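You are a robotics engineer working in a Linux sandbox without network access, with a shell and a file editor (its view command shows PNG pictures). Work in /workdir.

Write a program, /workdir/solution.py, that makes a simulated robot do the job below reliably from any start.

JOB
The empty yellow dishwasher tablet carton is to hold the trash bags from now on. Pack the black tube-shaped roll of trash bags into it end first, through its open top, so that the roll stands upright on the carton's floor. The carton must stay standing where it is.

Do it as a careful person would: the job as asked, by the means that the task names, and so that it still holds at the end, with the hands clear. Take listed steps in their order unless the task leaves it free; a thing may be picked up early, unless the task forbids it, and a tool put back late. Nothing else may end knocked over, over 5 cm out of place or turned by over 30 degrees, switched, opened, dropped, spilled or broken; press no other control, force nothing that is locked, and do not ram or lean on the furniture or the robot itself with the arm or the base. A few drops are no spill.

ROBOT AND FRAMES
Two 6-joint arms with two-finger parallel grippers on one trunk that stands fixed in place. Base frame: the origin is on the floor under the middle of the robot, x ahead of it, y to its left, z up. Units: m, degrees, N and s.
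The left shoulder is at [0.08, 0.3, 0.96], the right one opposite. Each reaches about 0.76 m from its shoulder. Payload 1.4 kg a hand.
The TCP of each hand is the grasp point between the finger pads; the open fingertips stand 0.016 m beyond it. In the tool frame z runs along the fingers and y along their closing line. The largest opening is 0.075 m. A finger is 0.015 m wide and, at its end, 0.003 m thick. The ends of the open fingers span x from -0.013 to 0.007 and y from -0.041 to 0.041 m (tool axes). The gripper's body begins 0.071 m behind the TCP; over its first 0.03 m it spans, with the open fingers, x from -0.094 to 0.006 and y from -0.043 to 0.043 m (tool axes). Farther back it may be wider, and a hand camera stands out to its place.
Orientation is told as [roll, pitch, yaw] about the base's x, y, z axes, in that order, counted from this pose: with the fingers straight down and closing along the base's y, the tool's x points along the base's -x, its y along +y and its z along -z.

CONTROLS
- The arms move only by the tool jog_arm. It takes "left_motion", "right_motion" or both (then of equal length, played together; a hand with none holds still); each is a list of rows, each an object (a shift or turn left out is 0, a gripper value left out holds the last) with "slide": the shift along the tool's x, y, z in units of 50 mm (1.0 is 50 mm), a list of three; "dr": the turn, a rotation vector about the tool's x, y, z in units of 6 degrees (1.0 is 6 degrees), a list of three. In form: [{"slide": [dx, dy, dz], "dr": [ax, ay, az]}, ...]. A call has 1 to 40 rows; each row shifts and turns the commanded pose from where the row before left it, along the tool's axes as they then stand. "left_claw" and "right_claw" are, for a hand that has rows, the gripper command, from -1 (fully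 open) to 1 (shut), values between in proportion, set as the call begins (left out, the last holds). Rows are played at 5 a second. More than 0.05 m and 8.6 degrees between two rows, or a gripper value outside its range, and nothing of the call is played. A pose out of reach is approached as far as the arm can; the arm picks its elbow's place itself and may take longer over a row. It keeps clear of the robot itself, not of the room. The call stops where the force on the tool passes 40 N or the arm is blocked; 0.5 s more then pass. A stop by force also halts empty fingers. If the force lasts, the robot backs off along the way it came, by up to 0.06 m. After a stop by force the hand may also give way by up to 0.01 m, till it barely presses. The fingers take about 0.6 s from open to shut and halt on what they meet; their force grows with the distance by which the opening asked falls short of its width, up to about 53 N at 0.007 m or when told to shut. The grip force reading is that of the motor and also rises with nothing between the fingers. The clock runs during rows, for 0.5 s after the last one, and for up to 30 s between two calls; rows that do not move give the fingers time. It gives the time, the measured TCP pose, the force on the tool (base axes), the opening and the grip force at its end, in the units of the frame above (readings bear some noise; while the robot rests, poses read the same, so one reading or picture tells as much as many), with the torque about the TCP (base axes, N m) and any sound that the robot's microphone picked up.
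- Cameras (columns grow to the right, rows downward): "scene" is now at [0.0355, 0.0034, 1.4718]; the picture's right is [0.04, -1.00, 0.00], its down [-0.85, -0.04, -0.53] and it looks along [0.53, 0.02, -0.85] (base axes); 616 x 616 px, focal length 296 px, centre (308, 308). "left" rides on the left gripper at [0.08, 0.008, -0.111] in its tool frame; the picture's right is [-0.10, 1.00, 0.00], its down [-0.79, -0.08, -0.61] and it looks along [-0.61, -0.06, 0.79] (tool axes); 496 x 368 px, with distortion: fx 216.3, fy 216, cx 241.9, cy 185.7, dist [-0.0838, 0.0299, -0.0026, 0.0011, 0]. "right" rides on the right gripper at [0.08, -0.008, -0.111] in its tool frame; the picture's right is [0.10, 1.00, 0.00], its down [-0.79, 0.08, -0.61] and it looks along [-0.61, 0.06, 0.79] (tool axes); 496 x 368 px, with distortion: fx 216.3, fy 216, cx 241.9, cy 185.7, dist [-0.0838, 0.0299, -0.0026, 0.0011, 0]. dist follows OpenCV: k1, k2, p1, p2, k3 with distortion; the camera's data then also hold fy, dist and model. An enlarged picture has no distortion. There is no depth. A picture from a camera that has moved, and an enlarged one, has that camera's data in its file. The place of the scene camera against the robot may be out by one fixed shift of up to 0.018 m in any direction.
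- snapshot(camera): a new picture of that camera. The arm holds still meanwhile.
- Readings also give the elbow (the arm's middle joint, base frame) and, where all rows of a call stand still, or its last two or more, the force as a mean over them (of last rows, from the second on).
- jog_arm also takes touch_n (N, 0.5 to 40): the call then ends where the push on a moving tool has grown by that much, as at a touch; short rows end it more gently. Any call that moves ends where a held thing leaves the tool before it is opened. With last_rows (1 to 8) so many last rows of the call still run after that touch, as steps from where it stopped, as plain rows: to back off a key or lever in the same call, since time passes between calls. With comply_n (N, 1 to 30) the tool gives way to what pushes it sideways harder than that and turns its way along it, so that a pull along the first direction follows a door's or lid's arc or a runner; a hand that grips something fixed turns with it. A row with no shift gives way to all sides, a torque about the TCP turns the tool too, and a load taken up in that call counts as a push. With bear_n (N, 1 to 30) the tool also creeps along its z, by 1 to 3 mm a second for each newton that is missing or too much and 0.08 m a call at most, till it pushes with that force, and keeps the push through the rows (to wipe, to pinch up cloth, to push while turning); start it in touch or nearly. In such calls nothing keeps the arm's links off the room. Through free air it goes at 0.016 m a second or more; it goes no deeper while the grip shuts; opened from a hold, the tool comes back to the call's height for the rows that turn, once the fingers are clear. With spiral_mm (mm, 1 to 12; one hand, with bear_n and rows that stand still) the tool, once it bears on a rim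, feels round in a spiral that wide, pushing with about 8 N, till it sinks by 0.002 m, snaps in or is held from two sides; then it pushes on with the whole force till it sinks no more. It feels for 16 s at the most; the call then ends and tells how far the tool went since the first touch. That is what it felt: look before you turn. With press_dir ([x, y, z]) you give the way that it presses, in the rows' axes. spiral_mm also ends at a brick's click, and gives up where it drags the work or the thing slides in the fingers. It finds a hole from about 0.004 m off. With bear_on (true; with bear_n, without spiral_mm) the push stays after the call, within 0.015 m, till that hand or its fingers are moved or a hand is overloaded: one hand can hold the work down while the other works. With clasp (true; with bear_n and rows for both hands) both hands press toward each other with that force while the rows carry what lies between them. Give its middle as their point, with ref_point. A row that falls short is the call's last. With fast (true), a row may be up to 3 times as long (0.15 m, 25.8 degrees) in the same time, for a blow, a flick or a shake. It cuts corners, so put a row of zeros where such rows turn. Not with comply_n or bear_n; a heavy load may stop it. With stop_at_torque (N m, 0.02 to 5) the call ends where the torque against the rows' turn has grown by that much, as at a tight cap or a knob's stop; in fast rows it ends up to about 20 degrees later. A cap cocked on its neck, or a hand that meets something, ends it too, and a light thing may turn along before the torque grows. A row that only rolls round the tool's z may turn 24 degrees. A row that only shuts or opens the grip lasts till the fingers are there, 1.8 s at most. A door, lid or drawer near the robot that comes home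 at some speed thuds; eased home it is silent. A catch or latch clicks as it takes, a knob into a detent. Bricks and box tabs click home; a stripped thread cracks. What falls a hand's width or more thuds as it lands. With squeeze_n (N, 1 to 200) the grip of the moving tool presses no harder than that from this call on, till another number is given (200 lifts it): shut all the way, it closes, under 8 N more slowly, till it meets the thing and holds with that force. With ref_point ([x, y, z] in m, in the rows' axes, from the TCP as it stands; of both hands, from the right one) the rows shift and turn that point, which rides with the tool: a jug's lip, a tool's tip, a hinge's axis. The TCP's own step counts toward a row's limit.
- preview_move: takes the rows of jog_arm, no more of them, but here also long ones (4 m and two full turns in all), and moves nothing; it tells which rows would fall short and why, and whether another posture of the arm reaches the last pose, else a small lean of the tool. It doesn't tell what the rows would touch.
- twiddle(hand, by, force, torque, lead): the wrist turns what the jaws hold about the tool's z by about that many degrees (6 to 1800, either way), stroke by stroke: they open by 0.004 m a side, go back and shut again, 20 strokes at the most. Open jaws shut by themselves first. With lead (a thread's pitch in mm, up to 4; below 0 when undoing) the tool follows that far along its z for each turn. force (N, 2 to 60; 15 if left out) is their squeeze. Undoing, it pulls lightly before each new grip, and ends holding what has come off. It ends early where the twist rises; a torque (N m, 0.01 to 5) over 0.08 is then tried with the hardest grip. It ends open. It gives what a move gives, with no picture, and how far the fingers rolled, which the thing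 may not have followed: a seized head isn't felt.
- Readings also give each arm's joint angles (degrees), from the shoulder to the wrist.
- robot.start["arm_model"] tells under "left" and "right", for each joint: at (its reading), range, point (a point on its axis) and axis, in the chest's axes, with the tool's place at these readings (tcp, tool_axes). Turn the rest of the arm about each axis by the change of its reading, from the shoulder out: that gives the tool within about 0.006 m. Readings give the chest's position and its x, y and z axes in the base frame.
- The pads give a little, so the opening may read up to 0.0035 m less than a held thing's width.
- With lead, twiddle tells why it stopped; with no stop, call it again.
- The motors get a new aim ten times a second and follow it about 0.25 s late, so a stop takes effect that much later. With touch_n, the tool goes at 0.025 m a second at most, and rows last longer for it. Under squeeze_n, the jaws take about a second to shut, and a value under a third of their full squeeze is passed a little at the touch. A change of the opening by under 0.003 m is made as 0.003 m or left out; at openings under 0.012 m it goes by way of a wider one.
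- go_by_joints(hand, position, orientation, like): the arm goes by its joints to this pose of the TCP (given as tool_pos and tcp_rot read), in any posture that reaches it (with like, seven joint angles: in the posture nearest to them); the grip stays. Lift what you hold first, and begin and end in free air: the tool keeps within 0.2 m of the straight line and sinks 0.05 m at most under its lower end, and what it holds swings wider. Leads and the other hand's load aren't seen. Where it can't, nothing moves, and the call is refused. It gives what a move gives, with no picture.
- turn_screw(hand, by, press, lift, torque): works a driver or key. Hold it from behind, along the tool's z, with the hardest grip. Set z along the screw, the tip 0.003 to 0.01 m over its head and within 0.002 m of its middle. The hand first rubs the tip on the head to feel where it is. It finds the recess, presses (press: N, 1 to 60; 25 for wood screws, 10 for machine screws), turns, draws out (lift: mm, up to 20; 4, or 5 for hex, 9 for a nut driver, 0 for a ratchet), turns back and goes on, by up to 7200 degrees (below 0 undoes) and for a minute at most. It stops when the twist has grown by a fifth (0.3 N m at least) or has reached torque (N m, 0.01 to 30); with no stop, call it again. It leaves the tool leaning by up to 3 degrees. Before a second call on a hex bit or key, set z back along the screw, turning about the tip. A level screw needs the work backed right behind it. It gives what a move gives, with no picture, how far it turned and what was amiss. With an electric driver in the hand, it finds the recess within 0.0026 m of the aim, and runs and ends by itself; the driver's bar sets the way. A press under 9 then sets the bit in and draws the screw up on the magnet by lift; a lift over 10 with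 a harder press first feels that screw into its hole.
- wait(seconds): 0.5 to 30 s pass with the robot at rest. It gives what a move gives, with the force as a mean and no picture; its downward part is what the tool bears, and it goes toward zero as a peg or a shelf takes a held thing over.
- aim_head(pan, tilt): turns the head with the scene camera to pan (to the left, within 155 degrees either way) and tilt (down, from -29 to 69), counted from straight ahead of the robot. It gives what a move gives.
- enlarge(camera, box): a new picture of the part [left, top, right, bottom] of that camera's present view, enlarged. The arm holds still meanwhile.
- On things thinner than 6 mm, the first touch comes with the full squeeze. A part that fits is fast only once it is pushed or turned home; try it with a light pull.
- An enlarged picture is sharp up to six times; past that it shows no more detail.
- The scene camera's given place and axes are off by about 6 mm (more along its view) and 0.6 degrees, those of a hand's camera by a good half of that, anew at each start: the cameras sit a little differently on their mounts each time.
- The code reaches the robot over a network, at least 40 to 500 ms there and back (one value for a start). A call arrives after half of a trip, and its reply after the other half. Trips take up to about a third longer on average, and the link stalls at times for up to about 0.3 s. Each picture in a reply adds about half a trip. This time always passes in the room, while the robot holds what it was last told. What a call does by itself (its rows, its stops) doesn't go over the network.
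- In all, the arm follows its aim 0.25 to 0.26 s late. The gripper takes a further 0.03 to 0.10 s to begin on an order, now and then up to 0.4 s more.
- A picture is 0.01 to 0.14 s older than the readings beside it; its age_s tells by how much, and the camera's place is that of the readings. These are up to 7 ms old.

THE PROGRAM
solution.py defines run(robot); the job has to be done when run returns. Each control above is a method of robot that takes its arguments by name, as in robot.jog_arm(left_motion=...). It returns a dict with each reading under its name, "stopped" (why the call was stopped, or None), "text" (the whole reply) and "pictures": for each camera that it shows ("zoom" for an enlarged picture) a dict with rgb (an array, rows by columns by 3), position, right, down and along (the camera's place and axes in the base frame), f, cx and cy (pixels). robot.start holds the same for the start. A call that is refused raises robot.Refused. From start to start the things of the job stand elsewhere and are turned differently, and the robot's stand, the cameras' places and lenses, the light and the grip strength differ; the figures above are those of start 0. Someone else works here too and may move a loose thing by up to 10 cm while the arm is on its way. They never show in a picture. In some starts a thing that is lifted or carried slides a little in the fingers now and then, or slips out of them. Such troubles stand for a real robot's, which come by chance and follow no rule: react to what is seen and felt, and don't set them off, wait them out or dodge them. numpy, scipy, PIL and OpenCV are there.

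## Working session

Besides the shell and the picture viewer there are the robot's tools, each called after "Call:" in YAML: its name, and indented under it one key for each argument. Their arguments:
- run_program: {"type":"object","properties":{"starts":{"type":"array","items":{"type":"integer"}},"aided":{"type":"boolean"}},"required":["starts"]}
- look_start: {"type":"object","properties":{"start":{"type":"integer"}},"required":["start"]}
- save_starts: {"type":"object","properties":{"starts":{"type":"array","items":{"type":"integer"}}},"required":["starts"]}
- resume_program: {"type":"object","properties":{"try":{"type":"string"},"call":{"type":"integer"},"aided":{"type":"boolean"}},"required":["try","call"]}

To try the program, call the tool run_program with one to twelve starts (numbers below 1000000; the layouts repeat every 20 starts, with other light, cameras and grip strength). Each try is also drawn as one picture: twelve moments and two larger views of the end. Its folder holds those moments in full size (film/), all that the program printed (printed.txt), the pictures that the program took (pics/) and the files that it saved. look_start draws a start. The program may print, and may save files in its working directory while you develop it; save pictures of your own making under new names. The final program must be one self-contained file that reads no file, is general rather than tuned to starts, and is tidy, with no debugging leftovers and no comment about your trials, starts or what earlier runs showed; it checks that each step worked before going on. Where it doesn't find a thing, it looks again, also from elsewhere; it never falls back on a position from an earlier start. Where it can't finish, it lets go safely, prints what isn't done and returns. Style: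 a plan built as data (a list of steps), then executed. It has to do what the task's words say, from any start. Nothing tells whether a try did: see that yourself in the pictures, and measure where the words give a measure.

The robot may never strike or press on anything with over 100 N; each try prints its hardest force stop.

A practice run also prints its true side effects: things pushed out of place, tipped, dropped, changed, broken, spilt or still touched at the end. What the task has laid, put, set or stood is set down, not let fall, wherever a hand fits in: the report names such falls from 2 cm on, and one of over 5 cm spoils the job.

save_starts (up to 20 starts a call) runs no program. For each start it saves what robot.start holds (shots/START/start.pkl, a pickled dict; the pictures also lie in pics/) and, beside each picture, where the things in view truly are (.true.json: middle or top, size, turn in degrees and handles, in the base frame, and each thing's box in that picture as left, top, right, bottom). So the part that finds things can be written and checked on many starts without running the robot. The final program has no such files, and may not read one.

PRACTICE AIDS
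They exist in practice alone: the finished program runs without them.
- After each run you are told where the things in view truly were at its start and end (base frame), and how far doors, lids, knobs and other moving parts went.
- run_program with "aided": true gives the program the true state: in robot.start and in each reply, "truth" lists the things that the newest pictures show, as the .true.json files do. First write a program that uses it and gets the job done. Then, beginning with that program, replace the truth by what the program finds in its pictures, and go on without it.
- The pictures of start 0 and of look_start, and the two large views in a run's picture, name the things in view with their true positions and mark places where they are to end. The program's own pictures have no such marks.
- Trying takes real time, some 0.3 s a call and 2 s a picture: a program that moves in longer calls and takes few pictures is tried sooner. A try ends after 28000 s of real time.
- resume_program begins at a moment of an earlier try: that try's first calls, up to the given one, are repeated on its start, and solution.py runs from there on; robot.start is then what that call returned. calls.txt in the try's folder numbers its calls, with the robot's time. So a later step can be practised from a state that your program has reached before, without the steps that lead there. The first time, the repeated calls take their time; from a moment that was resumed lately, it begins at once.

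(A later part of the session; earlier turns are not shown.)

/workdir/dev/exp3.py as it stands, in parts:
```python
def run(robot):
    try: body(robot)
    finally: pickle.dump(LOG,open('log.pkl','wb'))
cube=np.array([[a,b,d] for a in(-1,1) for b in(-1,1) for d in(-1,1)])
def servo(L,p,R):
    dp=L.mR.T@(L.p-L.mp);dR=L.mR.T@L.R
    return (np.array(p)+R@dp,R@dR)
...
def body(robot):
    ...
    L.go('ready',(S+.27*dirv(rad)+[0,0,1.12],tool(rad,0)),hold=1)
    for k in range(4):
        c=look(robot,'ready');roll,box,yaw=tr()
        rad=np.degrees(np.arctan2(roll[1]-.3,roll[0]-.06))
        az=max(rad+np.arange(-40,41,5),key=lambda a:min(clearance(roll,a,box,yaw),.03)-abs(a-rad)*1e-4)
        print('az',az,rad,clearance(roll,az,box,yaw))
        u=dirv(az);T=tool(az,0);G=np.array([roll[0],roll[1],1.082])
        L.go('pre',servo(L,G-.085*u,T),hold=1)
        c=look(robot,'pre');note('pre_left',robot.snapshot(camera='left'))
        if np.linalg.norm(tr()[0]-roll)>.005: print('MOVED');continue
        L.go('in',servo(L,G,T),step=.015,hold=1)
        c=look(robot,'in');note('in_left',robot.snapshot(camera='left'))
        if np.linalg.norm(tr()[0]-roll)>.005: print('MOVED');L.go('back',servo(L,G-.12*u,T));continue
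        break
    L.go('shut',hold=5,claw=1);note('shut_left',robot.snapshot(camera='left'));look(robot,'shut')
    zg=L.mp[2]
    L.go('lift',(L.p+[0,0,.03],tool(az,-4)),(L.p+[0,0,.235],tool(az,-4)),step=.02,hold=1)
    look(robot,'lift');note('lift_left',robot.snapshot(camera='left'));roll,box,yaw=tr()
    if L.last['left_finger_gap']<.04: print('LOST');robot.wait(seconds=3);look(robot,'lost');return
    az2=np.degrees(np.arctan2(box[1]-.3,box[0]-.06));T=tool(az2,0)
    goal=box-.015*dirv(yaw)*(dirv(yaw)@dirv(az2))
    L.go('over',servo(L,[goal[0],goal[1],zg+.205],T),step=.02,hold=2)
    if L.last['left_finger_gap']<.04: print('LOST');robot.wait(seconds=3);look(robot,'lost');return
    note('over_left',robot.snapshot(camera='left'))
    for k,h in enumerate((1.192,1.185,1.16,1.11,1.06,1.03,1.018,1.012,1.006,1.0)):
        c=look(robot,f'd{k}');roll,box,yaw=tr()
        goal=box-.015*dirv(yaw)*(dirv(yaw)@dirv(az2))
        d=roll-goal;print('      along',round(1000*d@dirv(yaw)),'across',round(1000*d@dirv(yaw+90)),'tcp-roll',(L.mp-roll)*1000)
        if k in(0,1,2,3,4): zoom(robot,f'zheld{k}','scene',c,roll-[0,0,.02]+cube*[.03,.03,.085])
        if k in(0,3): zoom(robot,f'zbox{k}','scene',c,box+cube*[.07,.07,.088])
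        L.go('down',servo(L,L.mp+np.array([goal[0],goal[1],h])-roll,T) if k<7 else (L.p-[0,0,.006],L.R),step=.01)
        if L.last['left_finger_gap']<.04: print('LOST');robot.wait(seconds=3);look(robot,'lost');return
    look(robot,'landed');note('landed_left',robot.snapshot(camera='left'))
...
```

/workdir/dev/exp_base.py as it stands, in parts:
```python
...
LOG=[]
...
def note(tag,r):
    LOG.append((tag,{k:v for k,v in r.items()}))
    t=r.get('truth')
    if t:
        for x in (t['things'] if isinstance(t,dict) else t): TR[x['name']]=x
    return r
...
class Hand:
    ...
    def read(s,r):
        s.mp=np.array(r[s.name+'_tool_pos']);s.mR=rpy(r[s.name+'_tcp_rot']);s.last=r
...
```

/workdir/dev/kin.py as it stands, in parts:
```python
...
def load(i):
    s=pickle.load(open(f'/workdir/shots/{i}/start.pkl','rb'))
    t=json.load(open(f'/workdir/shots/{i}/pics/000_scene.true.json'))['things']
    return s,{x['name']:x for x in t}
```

Call:
run_program:
  starts: [0,1,3,5]
  aided: true

```text
start 0: the program ran to its end; ended at 58 s after 54 calls; force stops 0; side effects: none; picture: runs/004_start0/film.png
truly, at the start (base frame, m): roll of trash bags middle [0.434, 0.14, 1.005], turned -46.0 degrees; tab box top [0.429, 0.007, 0.913], turned 129.0 degrees; dishwasher tablet box middle [0.429, 0.007, 0.997], turned 129.0 degrees; potato middle [0.635, 0.185, 0.939], turned -70.0 degrees; spoon middle [0.655, 0.297, 0.919], turned -10.0 degrees; cucumber end middle [0.625, 0.085, 0.933], turned -90.0 degrees; side plate middle [0.663, 0.44, 0.92], turned -90.0 degrees; wide utensil drawer middle [0.515, 0.518, 0.756], slid to 0.0 (shut 0.0, open 0.42); mug middle [0.605, -0.29, 0.957], turned -130.0 degrees; plastic board middle [0.68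, 0.11, 0.915], turned -90.0 degrees; potato middle [0.71, 0.165, 0.939], turned -20.0 degrees; carrot top middle [0.65, 0.04, 0.933], turned -90.0 degrees
truly, at the end (base frame, m): roll of trash bags middle [0.431, 0.013, 1.008], turned -21.0 degrees; tab box top [0.43, 0.007, 0.913], turned 129.0 degrees; dishwasher tablet box middle [0.43, 0.007, 0.997], turned 129.0 degrees; cucumber end middle [0.625, 0.085, 0.933], turned -90.0 degrees; potato middle [0.635, 0.185, 0.939], turned -70.0 degrees; carrot top middle [0.65, 0.04, 0.933], turned -90.0 degrees; tumbler middle [0.61, -0.085, 0.956], turned -90.0 degrees; plastic board middle [0.68, 0.11, 0.915], turned -90.0 degrees; squeezed lime half middle [0.7, 0.075, 0.932], turned -90.0 degrees; potato middle [0.71, 0.165, 0.939], turned -20.0 degrees; mug middle [0.605, -0.29, 0.957], turned -130.0 degrees
truly, parts that move: wide utensil drawer slides from 0 (shut) to 420 (open) mm: 0 at the start, 0 to 0 on the way, 0 at the end; cutlery drawer slides from 0 (shut) to 420 (open) mm: 0 at the start, 0 to 0 on the way, 0 at the end
[1.062, 1.254] | box [0.429, 0.007, 0.997] 129.0 0
      along 0 across 2 tcp-roll [-4.4 -0.5 88.8]
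down: t=38.4 at=[0.4133 0.0171 1.1972] up,side,fwd=[-30.7  -1.    4.9] rot=[-0.5  6.   0.4] Fz=0.2 gap=0.0514 gf=52.5 stop=None
   truth d4 roll [0.418, 0.019, 1.11] tilt 3 yaw -21.0 [1.013, 1.206] | box [0.429, 0.007, 0.997] 129.0 0
      along 2 across 1 tcp-roll [-4.7 -1.9 87.2]
down: t=41.7 at=[0.4126 0.0194 1.1503] up,side,fwd=[-27.6  -0.3   0.8] rot=[-0.2  5.4  0.4] Fz=-0.5 gap=0.0514 gf=52.3 stop=None
   truth d5 roll [0.419, 0.021, 1.063] tilt 2 yaw -22.0 [0.967, 1.159] | box [0.429, 0.007, 0.997] 129.0 0
      along 3 across -1 tcp-roll [-6.4 -1.6 87.3]
down: t=44.0 at=[0.4118 0.0193 1.1216] up,side,fwd=[-23.3   0.8  -2.3] rot=[0.  4.8 0.1] Fz=0.5 gap=0.0514 gf=53.0 stop=None
   truth d6 roll [0.419, 0.021, 1.034] tilt 2 yaw -22.0 [0.939, 1.13] | box [0.429, 0.007, 0.997] 129.0 0
      along 3 across -1 tcp-roll [-7.2 -1.7 87.6]
down: t=45.9 at=[0.4128 0.0168 1.114 ] up,side,fwd=[-14.8   1.   -2.5] rot=[-0.   3.4  0. ] Fz=1.7 gap=0.0514 gf=52.7 stop=None
   truth d7 roll [0.422, 0.019, 1.027] tilt 1 yaw -21.0 [0.932, 1.123] | box [0.429, 0.007, 0.997] 129.0 0
      along -1 across -2 tcp-roll [-9.2 -2.2 87. ]
down: t=47.5 at=[0.4131 0.0165 1.1146] up,side,fwd=[-8.2  0.9 -2.1] rot=[-0.   2.3  0.1] Fz=0.7 gap=0.0514 gf=52.3 stop=None
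   truth d8 roll [0.424, 0.018, 1.028] tilt 0 yaw -21.0 [0.933, 1.123] | box [0.429, 0.007, 0.997] 129.0 0
      along -3 across -3 tcp-roll [-10.9  -1.5  86.6]
down: t=49.2 at=[0.4136 0.0175 1.1151] up,side,fwd=[-1.7  2.  -2.1] rot=[-0.1  1.   0.3] Fz=2.8 gap=0.0514 gf=52.3 stop=None
   truth d9 roll [0.426, 0.017, 1.029] tilt 2 yaw -21.0 [0.933, 1.125] | box [0.429, 0.007, 0.997] 129.0 0
      along -5 across -4 tcp-roll [-12.4   0.5  86.1]
down: t=50.9 at=[0.4136 0.017  1.116 ] up,side,fwd=[ 5.2  1.7 -1.2] rot=[-0.1 -0.3  0.6] Fz=4.0 gap=0.0514 gf=52.3 stop=None
   truth landed roll [0.428, 0.017, 1.03] tilt 3 yaw -21.0 [0.934, 1.126] | box [0.429, 0.007, 0.997] 129.0 0
open: t=54.0 at=[0.4137 0.0165 1.1163] up,side,fwd=[ 5.5  1.3 -0.8] rot=[-0.  -0.5  0.4] Fz=1.8 gap=0.075 gf=0.1 stop=None
   truth open roll [0.431, 0.013, 1.008] tilt 1 yaw -21.0 [0.913, 1.104] | box [0.43, 0.007, 0.997] 129.0 0
out: t=56.6 at=[0.3214 0.0882 1.1437] up,side,fwd=[2.7 0.1 1.7] rot=[-0.1 -0.5  0.4] Fz=2.6 gap=0.075 gf=0.0 stop=None
   truth out roll [0.431, 0.013, 1.008] tilt 1 yaw -21.0 [0.913, 1.104] | box [0.43, 0.007, 0.997] 129.0 0

start 1: the program ran to its end; ended at 42 s after 55 calls; force stops 0; side effects: none; picture: runs/004_start1/film.png
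truly, at the start (base frame, m): roll of trash bags middle [0.47, 0.281, 1.005], turned -5.0 degrees; dishwasher tablet box middle [0.44, -0.057, 0.997], turned 124.0 degrees; wide utensil drawer middle [0.565, 0.518, 0.756], slid to 0.0 (shut 0.0, open 0.42); cutlery drawer middle [0.569, -0.097, 0.758], slid to 0.0 (shut 0.0, open 0.42); mug middle [0.655, -0.29, 0.957], turned -130.0 degrees; tumbler middle [0.66, -0.085, 0.956], turned -90.0 degrees
truly, at the end (base frame, m): roll of trash bags middle [0.442, -0.051, 1.008], turned -46.0 degrees; dishwasher tablet box middle [0.44, -0.057, 0.997], turned 124.0 degrees; cutlery drawer middle [0.569, -0.097, 0.758], slid to 0.0 (shut 0.0, open 0.42); mug middle [0.655, -0.29, 0.957], turned -130.0 degrees; cucumber end middle [0.675, 0.085, 0.933], turned -90.0 degrees; tumbler middle [0.66, -0.085, 0.956], turned -90.0 degrees; carrot top middle [0.7, 0.04, 0.933], turned -90.0 degrees; potato middle [0.685, 0.185, 0.939], turned -70.0 degrees
truly, parts that move: wide utensil drawer slides from 0 (shut) to 420 (open) mm: 0 at the start, 0 to 0 on the way, 0 at the end; cutlery drawer slides from 0 (shut) to 420 (open) mm: 0 at the start, 0 to 0 on the way, 0 at the end
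57, 0.997] 124.0 0
      along 0 across 1 tcp-roll [ 2.8  5.3 76.2]
down: t=29.1 at=[ 0.4335 -0.0372  1.1867] up,side,fwd=[-32.9  -0.6   3. ] rot=[ 0.1  6.  -0.2] Fz=1.3 gap=0.0517 gf=54.5 stop=None
   truth d4 roll [0.431, -0.042, 1.111] tilt 1 yaw -46.0 [1.016, 1.206] | box [0.44, -0.057, 0.997] 124.0 0
      along 3 across -1 tcp-roll [ 2.5  4.8 75.7]
down: t=31.2 at=[ 0.4309 -0.0363  1.1432] up,side,fwd=[-25.4  -0.2  -2.3] rot=[ 0.2  5.3 -0.2] Fz=-0.8 gap=0.0517 gf=53.6 stop=None
   truth d5 roll [0.431, -0.041, 1.068] tilt 1 yaw -46.0 [0.972, 1.164] | box [0.44, -0.057, 0.997] 124.0 0
      along 4 across -1 tcp-roll [-0.1  4.7 75.2]
down: t=32.9 at=[ 0.4326 -0.0386  1.1084] up,side,fwd=[-22.1   1.5  -3.1] rot=[ 0.3  4.6 -0.1] Fz=1.0 gap=0.0517 gf=53.7 stop=None
   truth d6 roll [0.433, -0.043, 1.033] tilt 1 yaw -46.0 [0.938, 1.129] | box [0.44, -0.057, 0.997] 124.0 0
      along 1 across -2 tcp-roll [-0.4  4.4 75.4]
down: t=34.1 at=[ 0.4314 -0.0412  1.0951] up,side,fwd=[-20.4   0.9  -2.7] rot=[ 0.3  4.3 -0.1] Fz=1.2 gap=0.0517 gf=53.8 stop=None
   truth d7 roll [0.432, -0.044, 1.02] tilt 1 yaw -46.0 [0.924, 1.116] | box [0.44, -0.057, 0.997] 124.0 0
      along 1 across -1 tcp-roll [-0.6  2.8 75.1]
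down: t=35.1 at=[ 0.4311 -0.041   1.095 ] up,side,fwd=[-14.5   0.8  -3.3] rot=[ 0.3  3.1 -0. ] Fz=2.1 gap=0.0517 gf=53.5 stop=None
   truth d8 roll [0.433, -0.045, 1.021] tilt 2 yaw -46.0 [0.924, 1.117] | box [0.44, -0.057, 0.997] 124.0 0
      along -1 across -1 tcp-roll [-1.9  4.  74. ]
down: t=36.1 at=[ 0.4315 -0.0409  1.0955] up,side,fwd=[-7.9  1.2 -3.1] rot=[0.3 2.1 0.1] Fz=1.2 gap=0.0517 gf=54.0 stop=None
   truth d9 roll [0.434, -0.046, 1.021] tilt 3 yaw -46.0 [0.925, 1.118] | box [0.44, -0.057, 0.997] 124.0 0
      along -2 across -1 tcp-roll [-2.5  5.1 74.5]
down: t=37.1 at=[ 0.4312 -0.041   1.0963] up,side,fwd=[-1.1  0.9 -2.9] rot=[0.4 1.  0.2] Fz=2.7 gap=0.0517 gf=53.8 stop=None
   truth landed roll [0.435, -0.047, 1.022] tilt 4 yaw -46.0 [0.925, 1.12] | box [0.44, -0.057, 0.997] 124.0 0
open: t=39.1 at=[ 0.4312 -0.0423  1.0988] up,side,fwd=[ 1.4  0.  -1.9] rot=[0.4 0.3 0.3] Fz=0.9 gap=0.0747 gf=0.1 stop=None
   truth open roll [0.442, -0.051, 1.008] tilt 0 yaw -46.0 [0.913, 1.103] | box [0.44, -0.057, 0.997] 124.0 0
out: t=41.1 at=[0.3458 0.0365 1.1319] up,side,fwd=[ 3.8 -0.5  1.8] rot=[ 0.5 -0.9  0.3] Fz=1.7 gap=0.0747 gf=0.0 stop=None
   truth out roll [0.442, -0.051, 1.008] tilt 0 yaw -46.0 [0.913, 1.103] | box [0.44, -0.057, 0.997] 124.0 0

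start 3: the program ran to its end; ended at 41 s after 55 calls; force stops 0; side effects: none; picture: runs/004_start3/film.png
truly, at the start (base frame, m): roll of trash bags middle [0.447, 0.099, 1.005], turned -7.0 degrees; tab box top [0.553, -0.061, 0.913], turned 9.0 degrees; dishwasher tablet box middle [0.553, -0.061, 0.997], turned 9.0 degrees; cutlery drawer middle [0.619, -0.147, 0.758], slid to 0.0 (shut 0.0, open 0.42); wide utensil drawer middle [0.615, 0.468, 0.756], slid to 0.0 (shut 0.0, open 0.42); mug middle [0.705, -0.34, 0.957], turned -130.0 degrees; tumbler middle [0.71, -0.135, 0.956], turned -90.0 degrees
truly, at the end (base frame, m): roll of trash bags middle [0.552, -0.068, 1.008], turned -16.0 degrees; tab box top [0.553, -0.062, 0.913], turned 9.0 degrees; dishwasher tablet box middle [0.553, -0.062, 0.997], turned 9.0 degrees; cucumber end middle [0.725, 0.035, 0.933], turned -90.0 degrees; tumbler middle [0.71, -0.135, 0.956], turned -90.0 degrees; carrot top middle [0.75, -0.01, 0.933], turned -90.0 degrees; potato middle [0.735, 0.135, 0.939], turned -70.0 degrees; cutlery drawer middle [0.619, -0.147, 0.758], slid to 0.0 (shut 0.0, open 0.42); plastic board middle [0.78, 0.06, 0.915], turned -90.0 degrees; squeezed lime half middle [0.8, 0.025, 0.932], turned -90.0 degrees; mug middle [0.705, -0.34, 0.957], turned -130.0 degrees; potato middle [0.81, 0.115, 0.939], turned -20.0 degrees; mug middle [0.78, -0.22, 0.957], turned 140.0 degrees; scrubbing brush middle [0.845, -0.119, 0.952], turned 0.0 degrees
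truly, parts that move: cutlery drawer slides from 0 (shut) to 420 (open) mm: 0 at the start, 0 to 0 on the way, 0 at the end; wide utensil drawer slides from 0 (shut) to 420 (open) mm: 0 at the start, 0 to 0 on the way, 0 at the end
x [0.553, -0.061, 0.997] 9.0 0
      along 0 across 2 tcp-roll [ 0.   7.2 75. ]
down: t=28.6 at=[ 0.5405 -0.0535  1.1849] up,side,fwd=[-40.   -0.9   5.4] rot=[0.1 6.5 0.1] Fz=-2.0 gap=0.0515 gf=57.4 stop=None
   truth d4 roll [0.541, -0.059, 1.11] tilt 0 yaw -15.0 [1.015, 1.205] | box [0.553, -0.061, 0.997] 9.0 0
      along -1 across 4 tcp-roll [-0.5  5.5 74.9]
down: t=30.8 at=[ 0.5396 -0.0547  1.1432] up,side,fwd=[-31.7  -0.4   1.6] rot=[0.1 5.9 0. ] Fz=-0.6 gap=0.0515 gf=58.3 stop=None
   truth d5 roll [0.541, -0.06, 1.069] tilt 1 yaw -15.0 [0.973, 1.164] | box [0.553, -0.061, 0.997] 9.0 0
      along -1 across 3 tcp-roll [-1.4  5.3 74.2]
down: t=32.4 at=[ 0.5381 -0.0548  1.1115] up,side,fwd=[-24.3  -0.1  -2.9] rot=[ 0.1  4.6 -0. ] Fz=0.8 gap=0.0515 gf=57.4 stop=None
   truth d6 roll [0.541, -0.059, 1.037] tilt 2 yaw -15.0 [0.942, 1.133] | box [0.553, -0.061, 0.997] 9.0 0
      along -1 across 4 tcp-roll [-2.9  4.2 74.5]
down: t=33.7 at=[ 0.5401 -0.0581  1.1014] up,side,fwd=[-15.4   0.4  -3.1] rot=[ 0.1  3.3 -0.1] Fz=1.9 gap=0.0515 gf=57.1 stop=None
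   truth d7 roll [0.543, -0.061, 1.028] tilt 2 yaw -15.0 [0.932, 1.124] | box [0.553, -0.061, 0.997] 9.0 0
      along 1 across 2 tcp-roll [-2.9  2.9 73.4]
down: t=34.7 at=[ 0.5407 -0.0581  1.1021] up,side,fwd=[-8.6  0.8 -2.6] rot=[ 0.1  2.5 -0.1] Fz=-0.7 gap=0.0515 gf=58.1 stop=None
   truth d8 roll [0.545, -0.062, 1.029] tilt 3 yaw -15.0 [0.933, 1.125] | box [0.553, -0.061, 0.997] 9.0 0
      along 3 across 0 tcp-roll [-4.3  3.9 73.1]
down: t=35.7 at=[ 0.5409 -0.0586  1.1027] up,side,fwd=[-2.   0.5 -2. ] rot=[ 0.1  1.4 -0.2] Fz=2.2 gap=0.0515 gf=58.0 stop=None
   truth d9 roll [0.546, -0.064, 1.03] tilt 4 yaw -15.0 [0.933, 1.127] | box [0.553, -0.061, 0.997] 9.0 0
      along 3 across -2 tcp-roll [-5.1  5.4 72.7]
down: t=36.7 at=[ 0.5408 -0.0588  1.1031] up,side,fwd=[ 4.4  0.3 -1.5] rot=[ 0.1  0.4 -0.2] Fz=2.9 gap=0.0515 gf=57.3 stop=None
   truth landed roll [0.547, -0.064, 1.031] tilt 4 yaw -15.0 [0.934, 1.128] | box [0.553, -0.062, 0.997] 9.0 0
open: t=38.7 at=[ 0.5415 -0.0586  1.1053] up,side,fwd=[ 6.6  0.8 -0.8] rot=[ 0.  -0.2 -0.2] Fz=1.2 gap=0.0751 gf=0.2 stop=None
   truth open roll [0.552, -0.068, 1.008] tilt 1 yaw -16.0 [0.913, 1.104] | box [0.553, -0.062, 0.997] 9.0 0
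out: t=40.8 at=[0.4477 0.0083 1.1255] up,side,fwd=[-3.9 -0.5  2.8] rot=[ 0.1  0.4 -0.3] Fz=1.6 gap=0.0751 gf=0.1 stop=None
   truth out roll [0.552, -0.068, 1.008] tilt 1 yaw -16.0 [0.913, 1.104] | box [0.553, -0.062, 0.997] 9.0 0

start 5: the program ran to its end; ended at 42 s after 55 calls; force stops 0; side effects: none; picture: runs/004_start5/film.png
truly, at the start (base frame, m): roll of trash bags middle [0.563, 0.018, 1.005], turned -94.0 degrees; tab box top [0.476, -0.06, 0.913], turned -90.0 degrees; cutlery drawer middle [0.569, -0.197, 0.758], slid to 0.0 (shut 0.0, open 0.42); dishwasher tablet box middle [0.476, -0.06, 0.997], turned -90.0 degrees; wide utensil drawer middle [0.565, 0.418, 0.756], slid to 0.0 (shut 0.0, open 0.42); mug middle [0.655, -0.39, 0.957], turned -130.0 degrees; tumbler middle [0.66, -0.185, 0.956], turned -90.0 degrees; side plate middle [0.713, 0.34, 0.92], turned -90.0 degrees; potato middle [0.685, 0.085, 0.939], turned -70.0 degrees; mug middle [0.73, -0.27, 0.957], turned 140.0 degrees; spoon middle [0.705, 0.197, 0.919], turned -10.0 degrees
truly, at the end (base frame, m): roll of trash bags middle [0.481, -0.053, 1.008], turned -65.0 degrees; tab box top [0.476, -0.06, 0.913], turned -90.0 degrees; dishwasher tablet box middle [0.476, -0.06, 0.997], turned -90.0 degrees; cutlery drawer middle [0.569, -0.197, 0.758], slid to 0.0 (shut 0.0, open 0.42); cucumber end middle [0.675, -0.015, 0.933], turned -90.0 degrees; mug middle [0.655, -0.39, 0.957], turned -130.0 degrees; potato middle [0.685, 0.085, 0.939], turned -70.0 degrees; tumbler middle [0.66, -0.185, 0.956], turned -90.0 degrees; carrot top middle [0.7, -0.06, 0.933], turned -90.0 degrees; plastic board middle [0.73, 0.01, 0.915], turned -90.0 degrees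; squeezed lime half middle [0.75, -0.025, 0.932], turned -90.0 degrees; potato middle [0.76, 0.065, 0.939], turned -20.0 degrees; mug middle [0.73, -0.27, 0.957], turned 140.0 degrees
truly, parts that move: cutlery drawer slides from 0 (shut) to 420 (open) mm: 0 at the start, 0 to 0 on the way, 0 at the end; wide utensil drawer slides from 0 (shut) to 420 (open) mm: 0 at the start, 0 to 0 on the way, 0 at the end
 -90.0 0
      along 0 across 0 tcp-roll [ 1.1  7.8 78.2]
down: t=28.6 at=[ 0.4757 -0.0414  1.1889] up,side,fwd=[-52.1  -1.1   4. ] rot=[ 0.2  6.3 -0.5] Fz=-0.4 gap=0.0512 gf=57.5 stop=None
   truth d4 roll [0.475, -0.048, 1.111] tilt 0 yaw -66.0 [1.016, 1.206] | box [0.476, -0.06, 0.997] -90.0 0
      along -2 across -1 tcp-roll [ 0.7  6.6 77.9]
down: t=30.9 at=[ 0.4735 -0.0402  1.1456] up,side,fwd=[-44.3  -0.7  -1.4] rot=[ 0.2  5.3 -0.4] Fz=-0.2 gap=0.0512 gf=57.4 stop=None
   truth d5 roll [0.474, -0.046, 1.068] tilt 1 yaw -65.0 [0.972, 1.164] | box [0.476, -0.06, 0.997] -90.0 0
      along -4 across -2 tcp-roll [-0.5  5.8 77.6]
down: t=32.5 at=[ 0.475  -0.0422  1.1113] up,side,fwd=[-40.6   0.5  -3.5] rot=[ 0.2  4.9 -0.3] Fz=-2.9 gap=0.0512 gf=57.9 stop=None
   truth d6 roll [0.476, -0.047, 1.033] tilt 0 yaw -65.0 [0.938, 1.129] | box [0.476, -0.06, 0.997] -90.0 0
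      along -3 across 0 tcp-roll [-1.   4.8 78.3]
down: t=33.8 at=[ 0.4747 -0.0458  1.0965] up,side,fwd=[-40.4   0.   -3.4] rot=[ 0.2  4.9 -0.3] Fz=0.5 gap=0.0512 gf=58.0 stop=None
   truth d7 roll [0.475, -0.05, 1.019] tilt 0 yaw -66.0 [0.924, 1.114] | box [0.476, -0.06, 0.997] -90.0 0
      along 0 across -1 tcp-roll [-0.3  4.2 77.5]
down: t=34.8 at=[ 0.4754 -0.0456  1.0922] up,side,fwd=[-38.7   0.6  -3.2] rot=[ 0.2  4.6 -0.2] Fz=0.9 gap=0.0512 gf=58.2 stop=None
   truth d8 roll [0.475, -0.051, 1.015] tilt 0 yaw -66.0 [0.919, 1.11] | box [0.476, -0.06, 0.997] -90.0 0
      along 1 across -1 tcp-roll [ 0.4  5.4 77.2]
down: t=35.9 at=[ 0.4754 -0.0466  1.0926] up,side,fwd=[-32.3  -0.2  -3.2] rot=[ 0.2  3.5 -0.1] Fz=1.7 gap=0.0512 gf=58.1 stop=None
   truth d9 roll [0.477, -0.052, 1.015] tilt 1 yaw -66.0 [0.92, 1.111] | box [0.476, -0.06, 0.997] -90.0 0
      along 2 across 1 tcp-roll [-1.6  5.4 77.6]
down: t=37.0 at=[ 0.4753 -0.0468  1.0931] up,side,fwd=[-25.7  -0.4  -3.4] rot=[ 0.3  2.6 -0.1] Fz=0.0 gap=0.0512 gf=57.7 stop=None
   truth landed roll [0.478, -0.053, 1.016] tilt 2 yaw -66.0 [0.92, 1.113] | box [0.476, -0.06, 0.997] -90.0 0
open: t=39.3 at=[ 0.4757 -0.0457  1.0917] up,side,fwd=[-27.1   0.5  -3.7] rot=[0.2 3.  0.2] Fz=-0.2 gap=0.075 gf=0.0 stop=None
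   truth open roll [0.481, -0.053, 1.008] tilt 0 yaw -65.0 [0.913, 1.103] | box [0.476, -0.06, 0.997] -90.0 0
out: t=41.4 at=[0.3895 0.027  1.1432] up,side,fwd=[-5.6 -0.4  3.8] rot=[0.2 2.2 0.3] Fz=1.9 gap=0.075 gf=0.1 stop=None
   truth out roll [0.481, -0.053, 1.008] tilt 0 yaw -65.0 [0.913, 1.103] | box [0.476, -0.06, 0.997] -90.0 0
```

```bash
cd /workdir/runs; ls; cat *_start5/printed.txt | sed 's/stop=None//; s/| box.*//' | cut -c1-170
```

```text
002_start2
003_start2
004_start0
004_start1
004_start3
004_start5
   truth start roll [0.563, 0.018, 1.005] tilt 0 yaw -94.0 [0.91, 1.1] 
   truth first roll [0.563, 0.018, 1.005] tilt 0 yaw -94.0 [0.91, 1.1] 
up: t=3.4 at=[0.2906 0.2997 1.001 ] up,side,fwd=[ 0.  -0.   3.4] rot=[-0.   0.6  0. ] Fz=-2.5 gap=0.075 gf=0.1 
ready: t=7.5 at=[0.2951 0.1678 1.1212] up,side,fwd=[ 1.2 -0.4 -0.3] rot=[ 0.   0.1 -0.4] Fz=1.9 gap=0.075 gf=0.0 
   truth ready roll [0.563, 0.018, 1.005] tilt 0 yaw -94.0 [0.91, 1.1] 
az -69.27656743684881 -29.276567436848815 0.000819522326675183
pre: t=10.3 at=[0.531  0.0961 1.0831] up,side,fwd=[ 2.3 -2.6  0.3] rot=[-0.3  0.   0.1] Fz=-0.6 gap=0.075 gf=0.0 
   truth pre roll [0.563, 0.018, 1.005] tilt 0 yaw -94.0 [0.91, 1.1] 
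in: t=12.8 at=[0.5633 0.021  1.0817] up,side,fwd=[ 2.  -1.3 -2.3] rot=[ 0.1 -0.2  0.8] Fz=-1.3 gap=0.075 gf=0.0 
   truth in roll [0.563, 0.018, 1.005] tilt 0 yaw -94.0 [0.91, 1.1] 
shut: t=15.0 at=[0.564  0.0206 1.083 ] up,side,fwd=[ 3.3 -0.8 -1.7] rot=[ 0.1 -0.4  0.6] Fz=0.9 gap=0.0512 gf=57.4 
   truth shut roll [0.561, 0.017, 1.006] tilt 1 yaw -94.0 [0.91, 1.101] 
lift: t=18.7 at=[0.5649 0.0196 1.29  ] up,side,fwd=[-24.6   0.4  -1.6] rot=[ 0.3  1.3 -1.6] Fz=0.7 gap=0.0512 gf=57.5 
   truth lift roll [0.561, 0.01, 1.211] tilt 2 yaw -94.0 [1.115, 1.307] 
over: t=21.3 at=[ 0.4835 -0.0549  1.2667] up,side,fwd=[-45.5   0.3   9.8] rot=[0.2 4.7 0.2] Fz=2.5 gap=0.0512 gf=57.6 
   truth d0 roll [0.482, -0.056, 1.188] tilt 4 yaw -65.0 [1.091, 1.285] 
      along 6 across 6 tcp-roll [ 1.5  1.1 78.7]
down: t=23.2 at=[ 0.4755 -0.0465  1.264 ] up,side,fwd=[-51.9   1.    8.2] rot=[-0.2  6.4  0.1] Fz=-3.6 gap=0.0512 gf=57.8 
   truth d1 roll [0.472, -0.053, 1.186] tilt 2 yaw -65.0 [1.09, 1.282] 
      along 3 across -4 tcp-roll [ 3.5  6.5 78. ]
down: t=24.5 at=[ 0.4765 -0.0441  1.2636] up,side,fwd=[-51.3  -1.1   6.2] rot=[ 0.   6.4 -0.1] Fz=2.8 gap=0.0512 gf=57.8 
   truth d2 roll [0.475, -0.052, 1.185] tilt 0 yaw -66.0 [1.09, 1.28] 
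      along 2 across -1 tcp-roll [ 1.5  7.9 78.6]
down: t=26.3 at=[ 0.4771 -0.0422  1.2372] up,side,fwd=[-52.8  -1.2   5.7] rot=[ 0.1  6.3 -0.3] Fz=2.9 gap=0.0512 gf=57.4 
   truth d3 roll [0.476, -0.05, 1.159] tilt 0 yaw -66.0 [1.064, 1.254] 
      along 0 across 0 tcp-roll [ 1.1  7.8 78.2]
down: t=28.6 at=[ 0.4757 -0.0414  1.1889] up,side,fwd=[-52.1  -1.1   4. ] rot=[ 0.2  6.3 -0.5] Fz=-0.4 gap=0.0512 gf=57.5 
   truth d4 roll [0.475, -0.048, 1.111] tilt 0 yaw -66.0 [1.016, 1.206] 
      along -2 across -1 tcp-roll [ 0.7  6.6 77.9]
down: t=30.9 at=[ 0.4735 -0.0402  1.1456] up,side,fwd=[-44.3  -0.7  -1.4] rot=[ 0.2  5.3 -0.4] Fz=-0.2 gap=0.0512 gf=57.4 
   truth d5 roll [0.474, -0.046, 1.068] tilt 1 yaw -65.0 [0.972, 1.164] 
      along -4 across -2 tcp-roll [-0.5  5.8 77.6]
down: t=32.5 at=[ 0.475  -0.0422  1.1113] up,side,fwd=[-40.6   0.5  -3.5] rot=[ 0.2  4.9 -0.3] Fz=-2.9 gap=0.0512 gf=57.9 
   truth d6 roll [0.476, -0.047, 1.033] tilt 0 yaw -65.0 [0.938, 1.129] 
      along -3 across 0 tcp-roll [-1.   4.8 78.3]
down: t=33.8 at=[ 0.4747 -0.0458  1.0965] up,side,fwd=[-40.4   0.   -3.4] rot=[ 0.2  4.9 -0.3] Fz=0.5 gap=0.0512 gf=58.0 
   truth d7 roll [0.475, -0.05, 1.019] tilt 0 yaw -66.0 [0.924, 1.114] 
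      along 0 across -1 tcp-roll [-0.3  4.2 77.5]
down: t=34.8 at=[ 0.4754 -0.0456  1.0922] up,side,fwd=[-38.7   0.6  -3.2] rot=[ 0.2  4.6 -0.2] Fz=0.9 gap=0.0512 gf=58.2 
   truth d8 roll [0.475, -0.051, 1.015] tilt 0 yaw -66.0 [0.919, 1.11] 
      along 1 across -1 tcp-roll [ 0.4  5.4 77.2]
down: t=35.9 at=[ 0.4754 -0.0466  1.0926] up,side,fwd=[-32.3  -0.2  -3.2] rot=[ 0.2  3.5 -0.1] Fz=1.7 gap=0.0512 gf=58.1 
   truth d9 roll [0.477, -0.052, 1.015] tilt 1 yaw -66.0 [0.92, 1.111] 
      along 2 across 1 tcp-roll [-1.6  5.4 77.6]
down: t=37.0 at=[ 0.4753 -0.0468  1.0931] up,side,fwd=[-25.7  -0.4  -3.4] rot=[ 0.3  2.6 -0.1] Fz=0.0 gap=0.0512 gf=57.7 
   truth landed roll [0.478, -0.053, 1.016] tilt 2 yaw -66.0 [0.92, 1.113] 
open: t=39.3 at=[ 0.4757 -0.0457  1.0917] up,side,fwd=[-27.1   0.5  -3.7] rot=[0.2 3.  0.2] Fz=-0.2 gap=0.075 gf=0.0 
   truth open roll [0.481, -0.053, 1.008] tilt 0 yaw -65.0 [0.913, 1.103] 
out: t=41.4 at=[0.3895 0.027  1.1432] up,side,fwd=[-5.6 -0.4  3.8] rot=[0.2 2.2 0.3] Fz=1.9 gap=0.075 gf=0.1 
   truth out roll [0.481, -0.053, 1.008] tilt 0 yaw -65.0 [0.913, 1.103] 
```

```bash
cd /workdir; cat > dev/logs.py <<'EOF'
import pickle,glob,numpy as np
def logs(pat):
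    for d in sorted(glob.glob('/workdir/runs/'+pat)):
        try: yield d.split('/')[-1],pickle.load(open(d+'/log.pkl','rb'))
        except FileNotFoundError: pass
def truth(r):
    t=r.get('truth') or []
    t=t['things'] if isinstance(t,dict) else t
    T={x['name']:x for x in t}
    return T.get('roll of trash bags'),T.get('dishwasher tablet box')
def pic(r): return list(r['pictures'].values())[0]
EOF
cd dev; python3 -c "
from logs import *
from PIL import Image
W=Image.new('RGB',(4*420,3*380))
for i,(n,L) in enumerate(logs('004*')):
    D=dict(L)
    for j,t in enumerate(['pre_left','in_left','over_left']):
        W.paste(Image.fromarray(pic(D[t])['rgb']).crop((90,0,420,300)).resize((420,380),Image.LANCZOS),(i*420,j*380))
W.save('/tmp/a.png')
"
```

```text
(no output)
```

View /tmp/a.png

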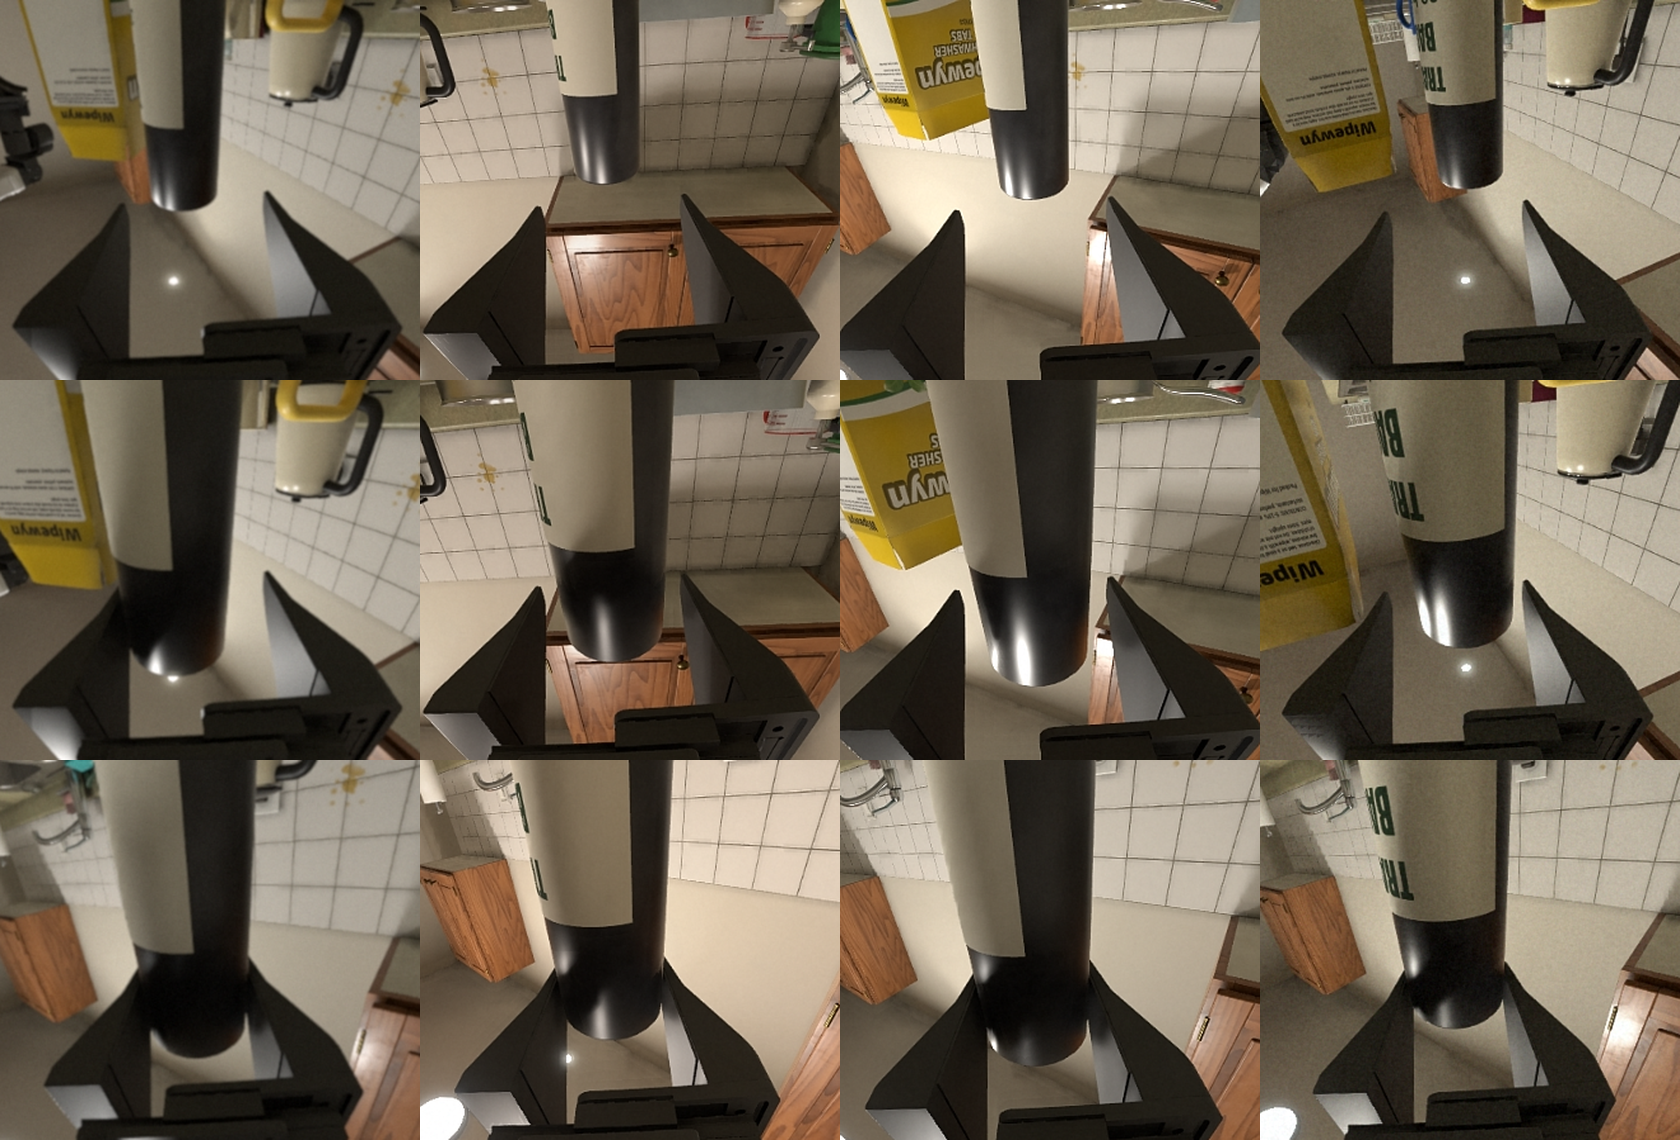

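```bash
cd /workdir; python3 - <<'EOF'
s=open('dev/exp3.py').read()
s=s.replace("def run(robot):\n","import builtins\nOUT=[]\ndef print(*a): OUT.append(' '.join(str(x) for x in a))\ndef run(robot):\n")
s=s.replace("finally: pickle.dump(LOG,open('log.pkl','wb'))","finally:\n        pickle.dump(LOG,open('log.pkl','wb'));open('out.txt','w').write('\\n'.join(OUT))\n        builtins.print([o for o in OUT if o in('MOVED','LOST')])")
s=s.replace("1.082])","1.09])")
s=s.replace("note('pre_left',robot.snapshot(camera='left'))","note('pre_left',robot.snapshot(camera='left'));note('pre_leftz',robot.enlarge(camera='left',box=[100,0,380,208]))")
s=s.replace("note('in_left',robot.snapshot(camera='left'))","note('in_left',robot.snapshot(camera='left'));note('in_leftz',robot.enlarge(camera='left',box=[70,0,410,252]))")
s=s.replace("(1.192,1.185,1.16,1.11,1.06,1.03,1.018,1.012,1.006,1.0)","(1.195,1.19,1.16,1.11,1.06,1.03,1.018,1.012,1.006)").replace("zg+.205","zg+.215")
open('dev/exp3.py','w').write(s)
EOF
cat dev/exp_base.py dev/exp3.py > solution.py
```

```text
(no output)
```

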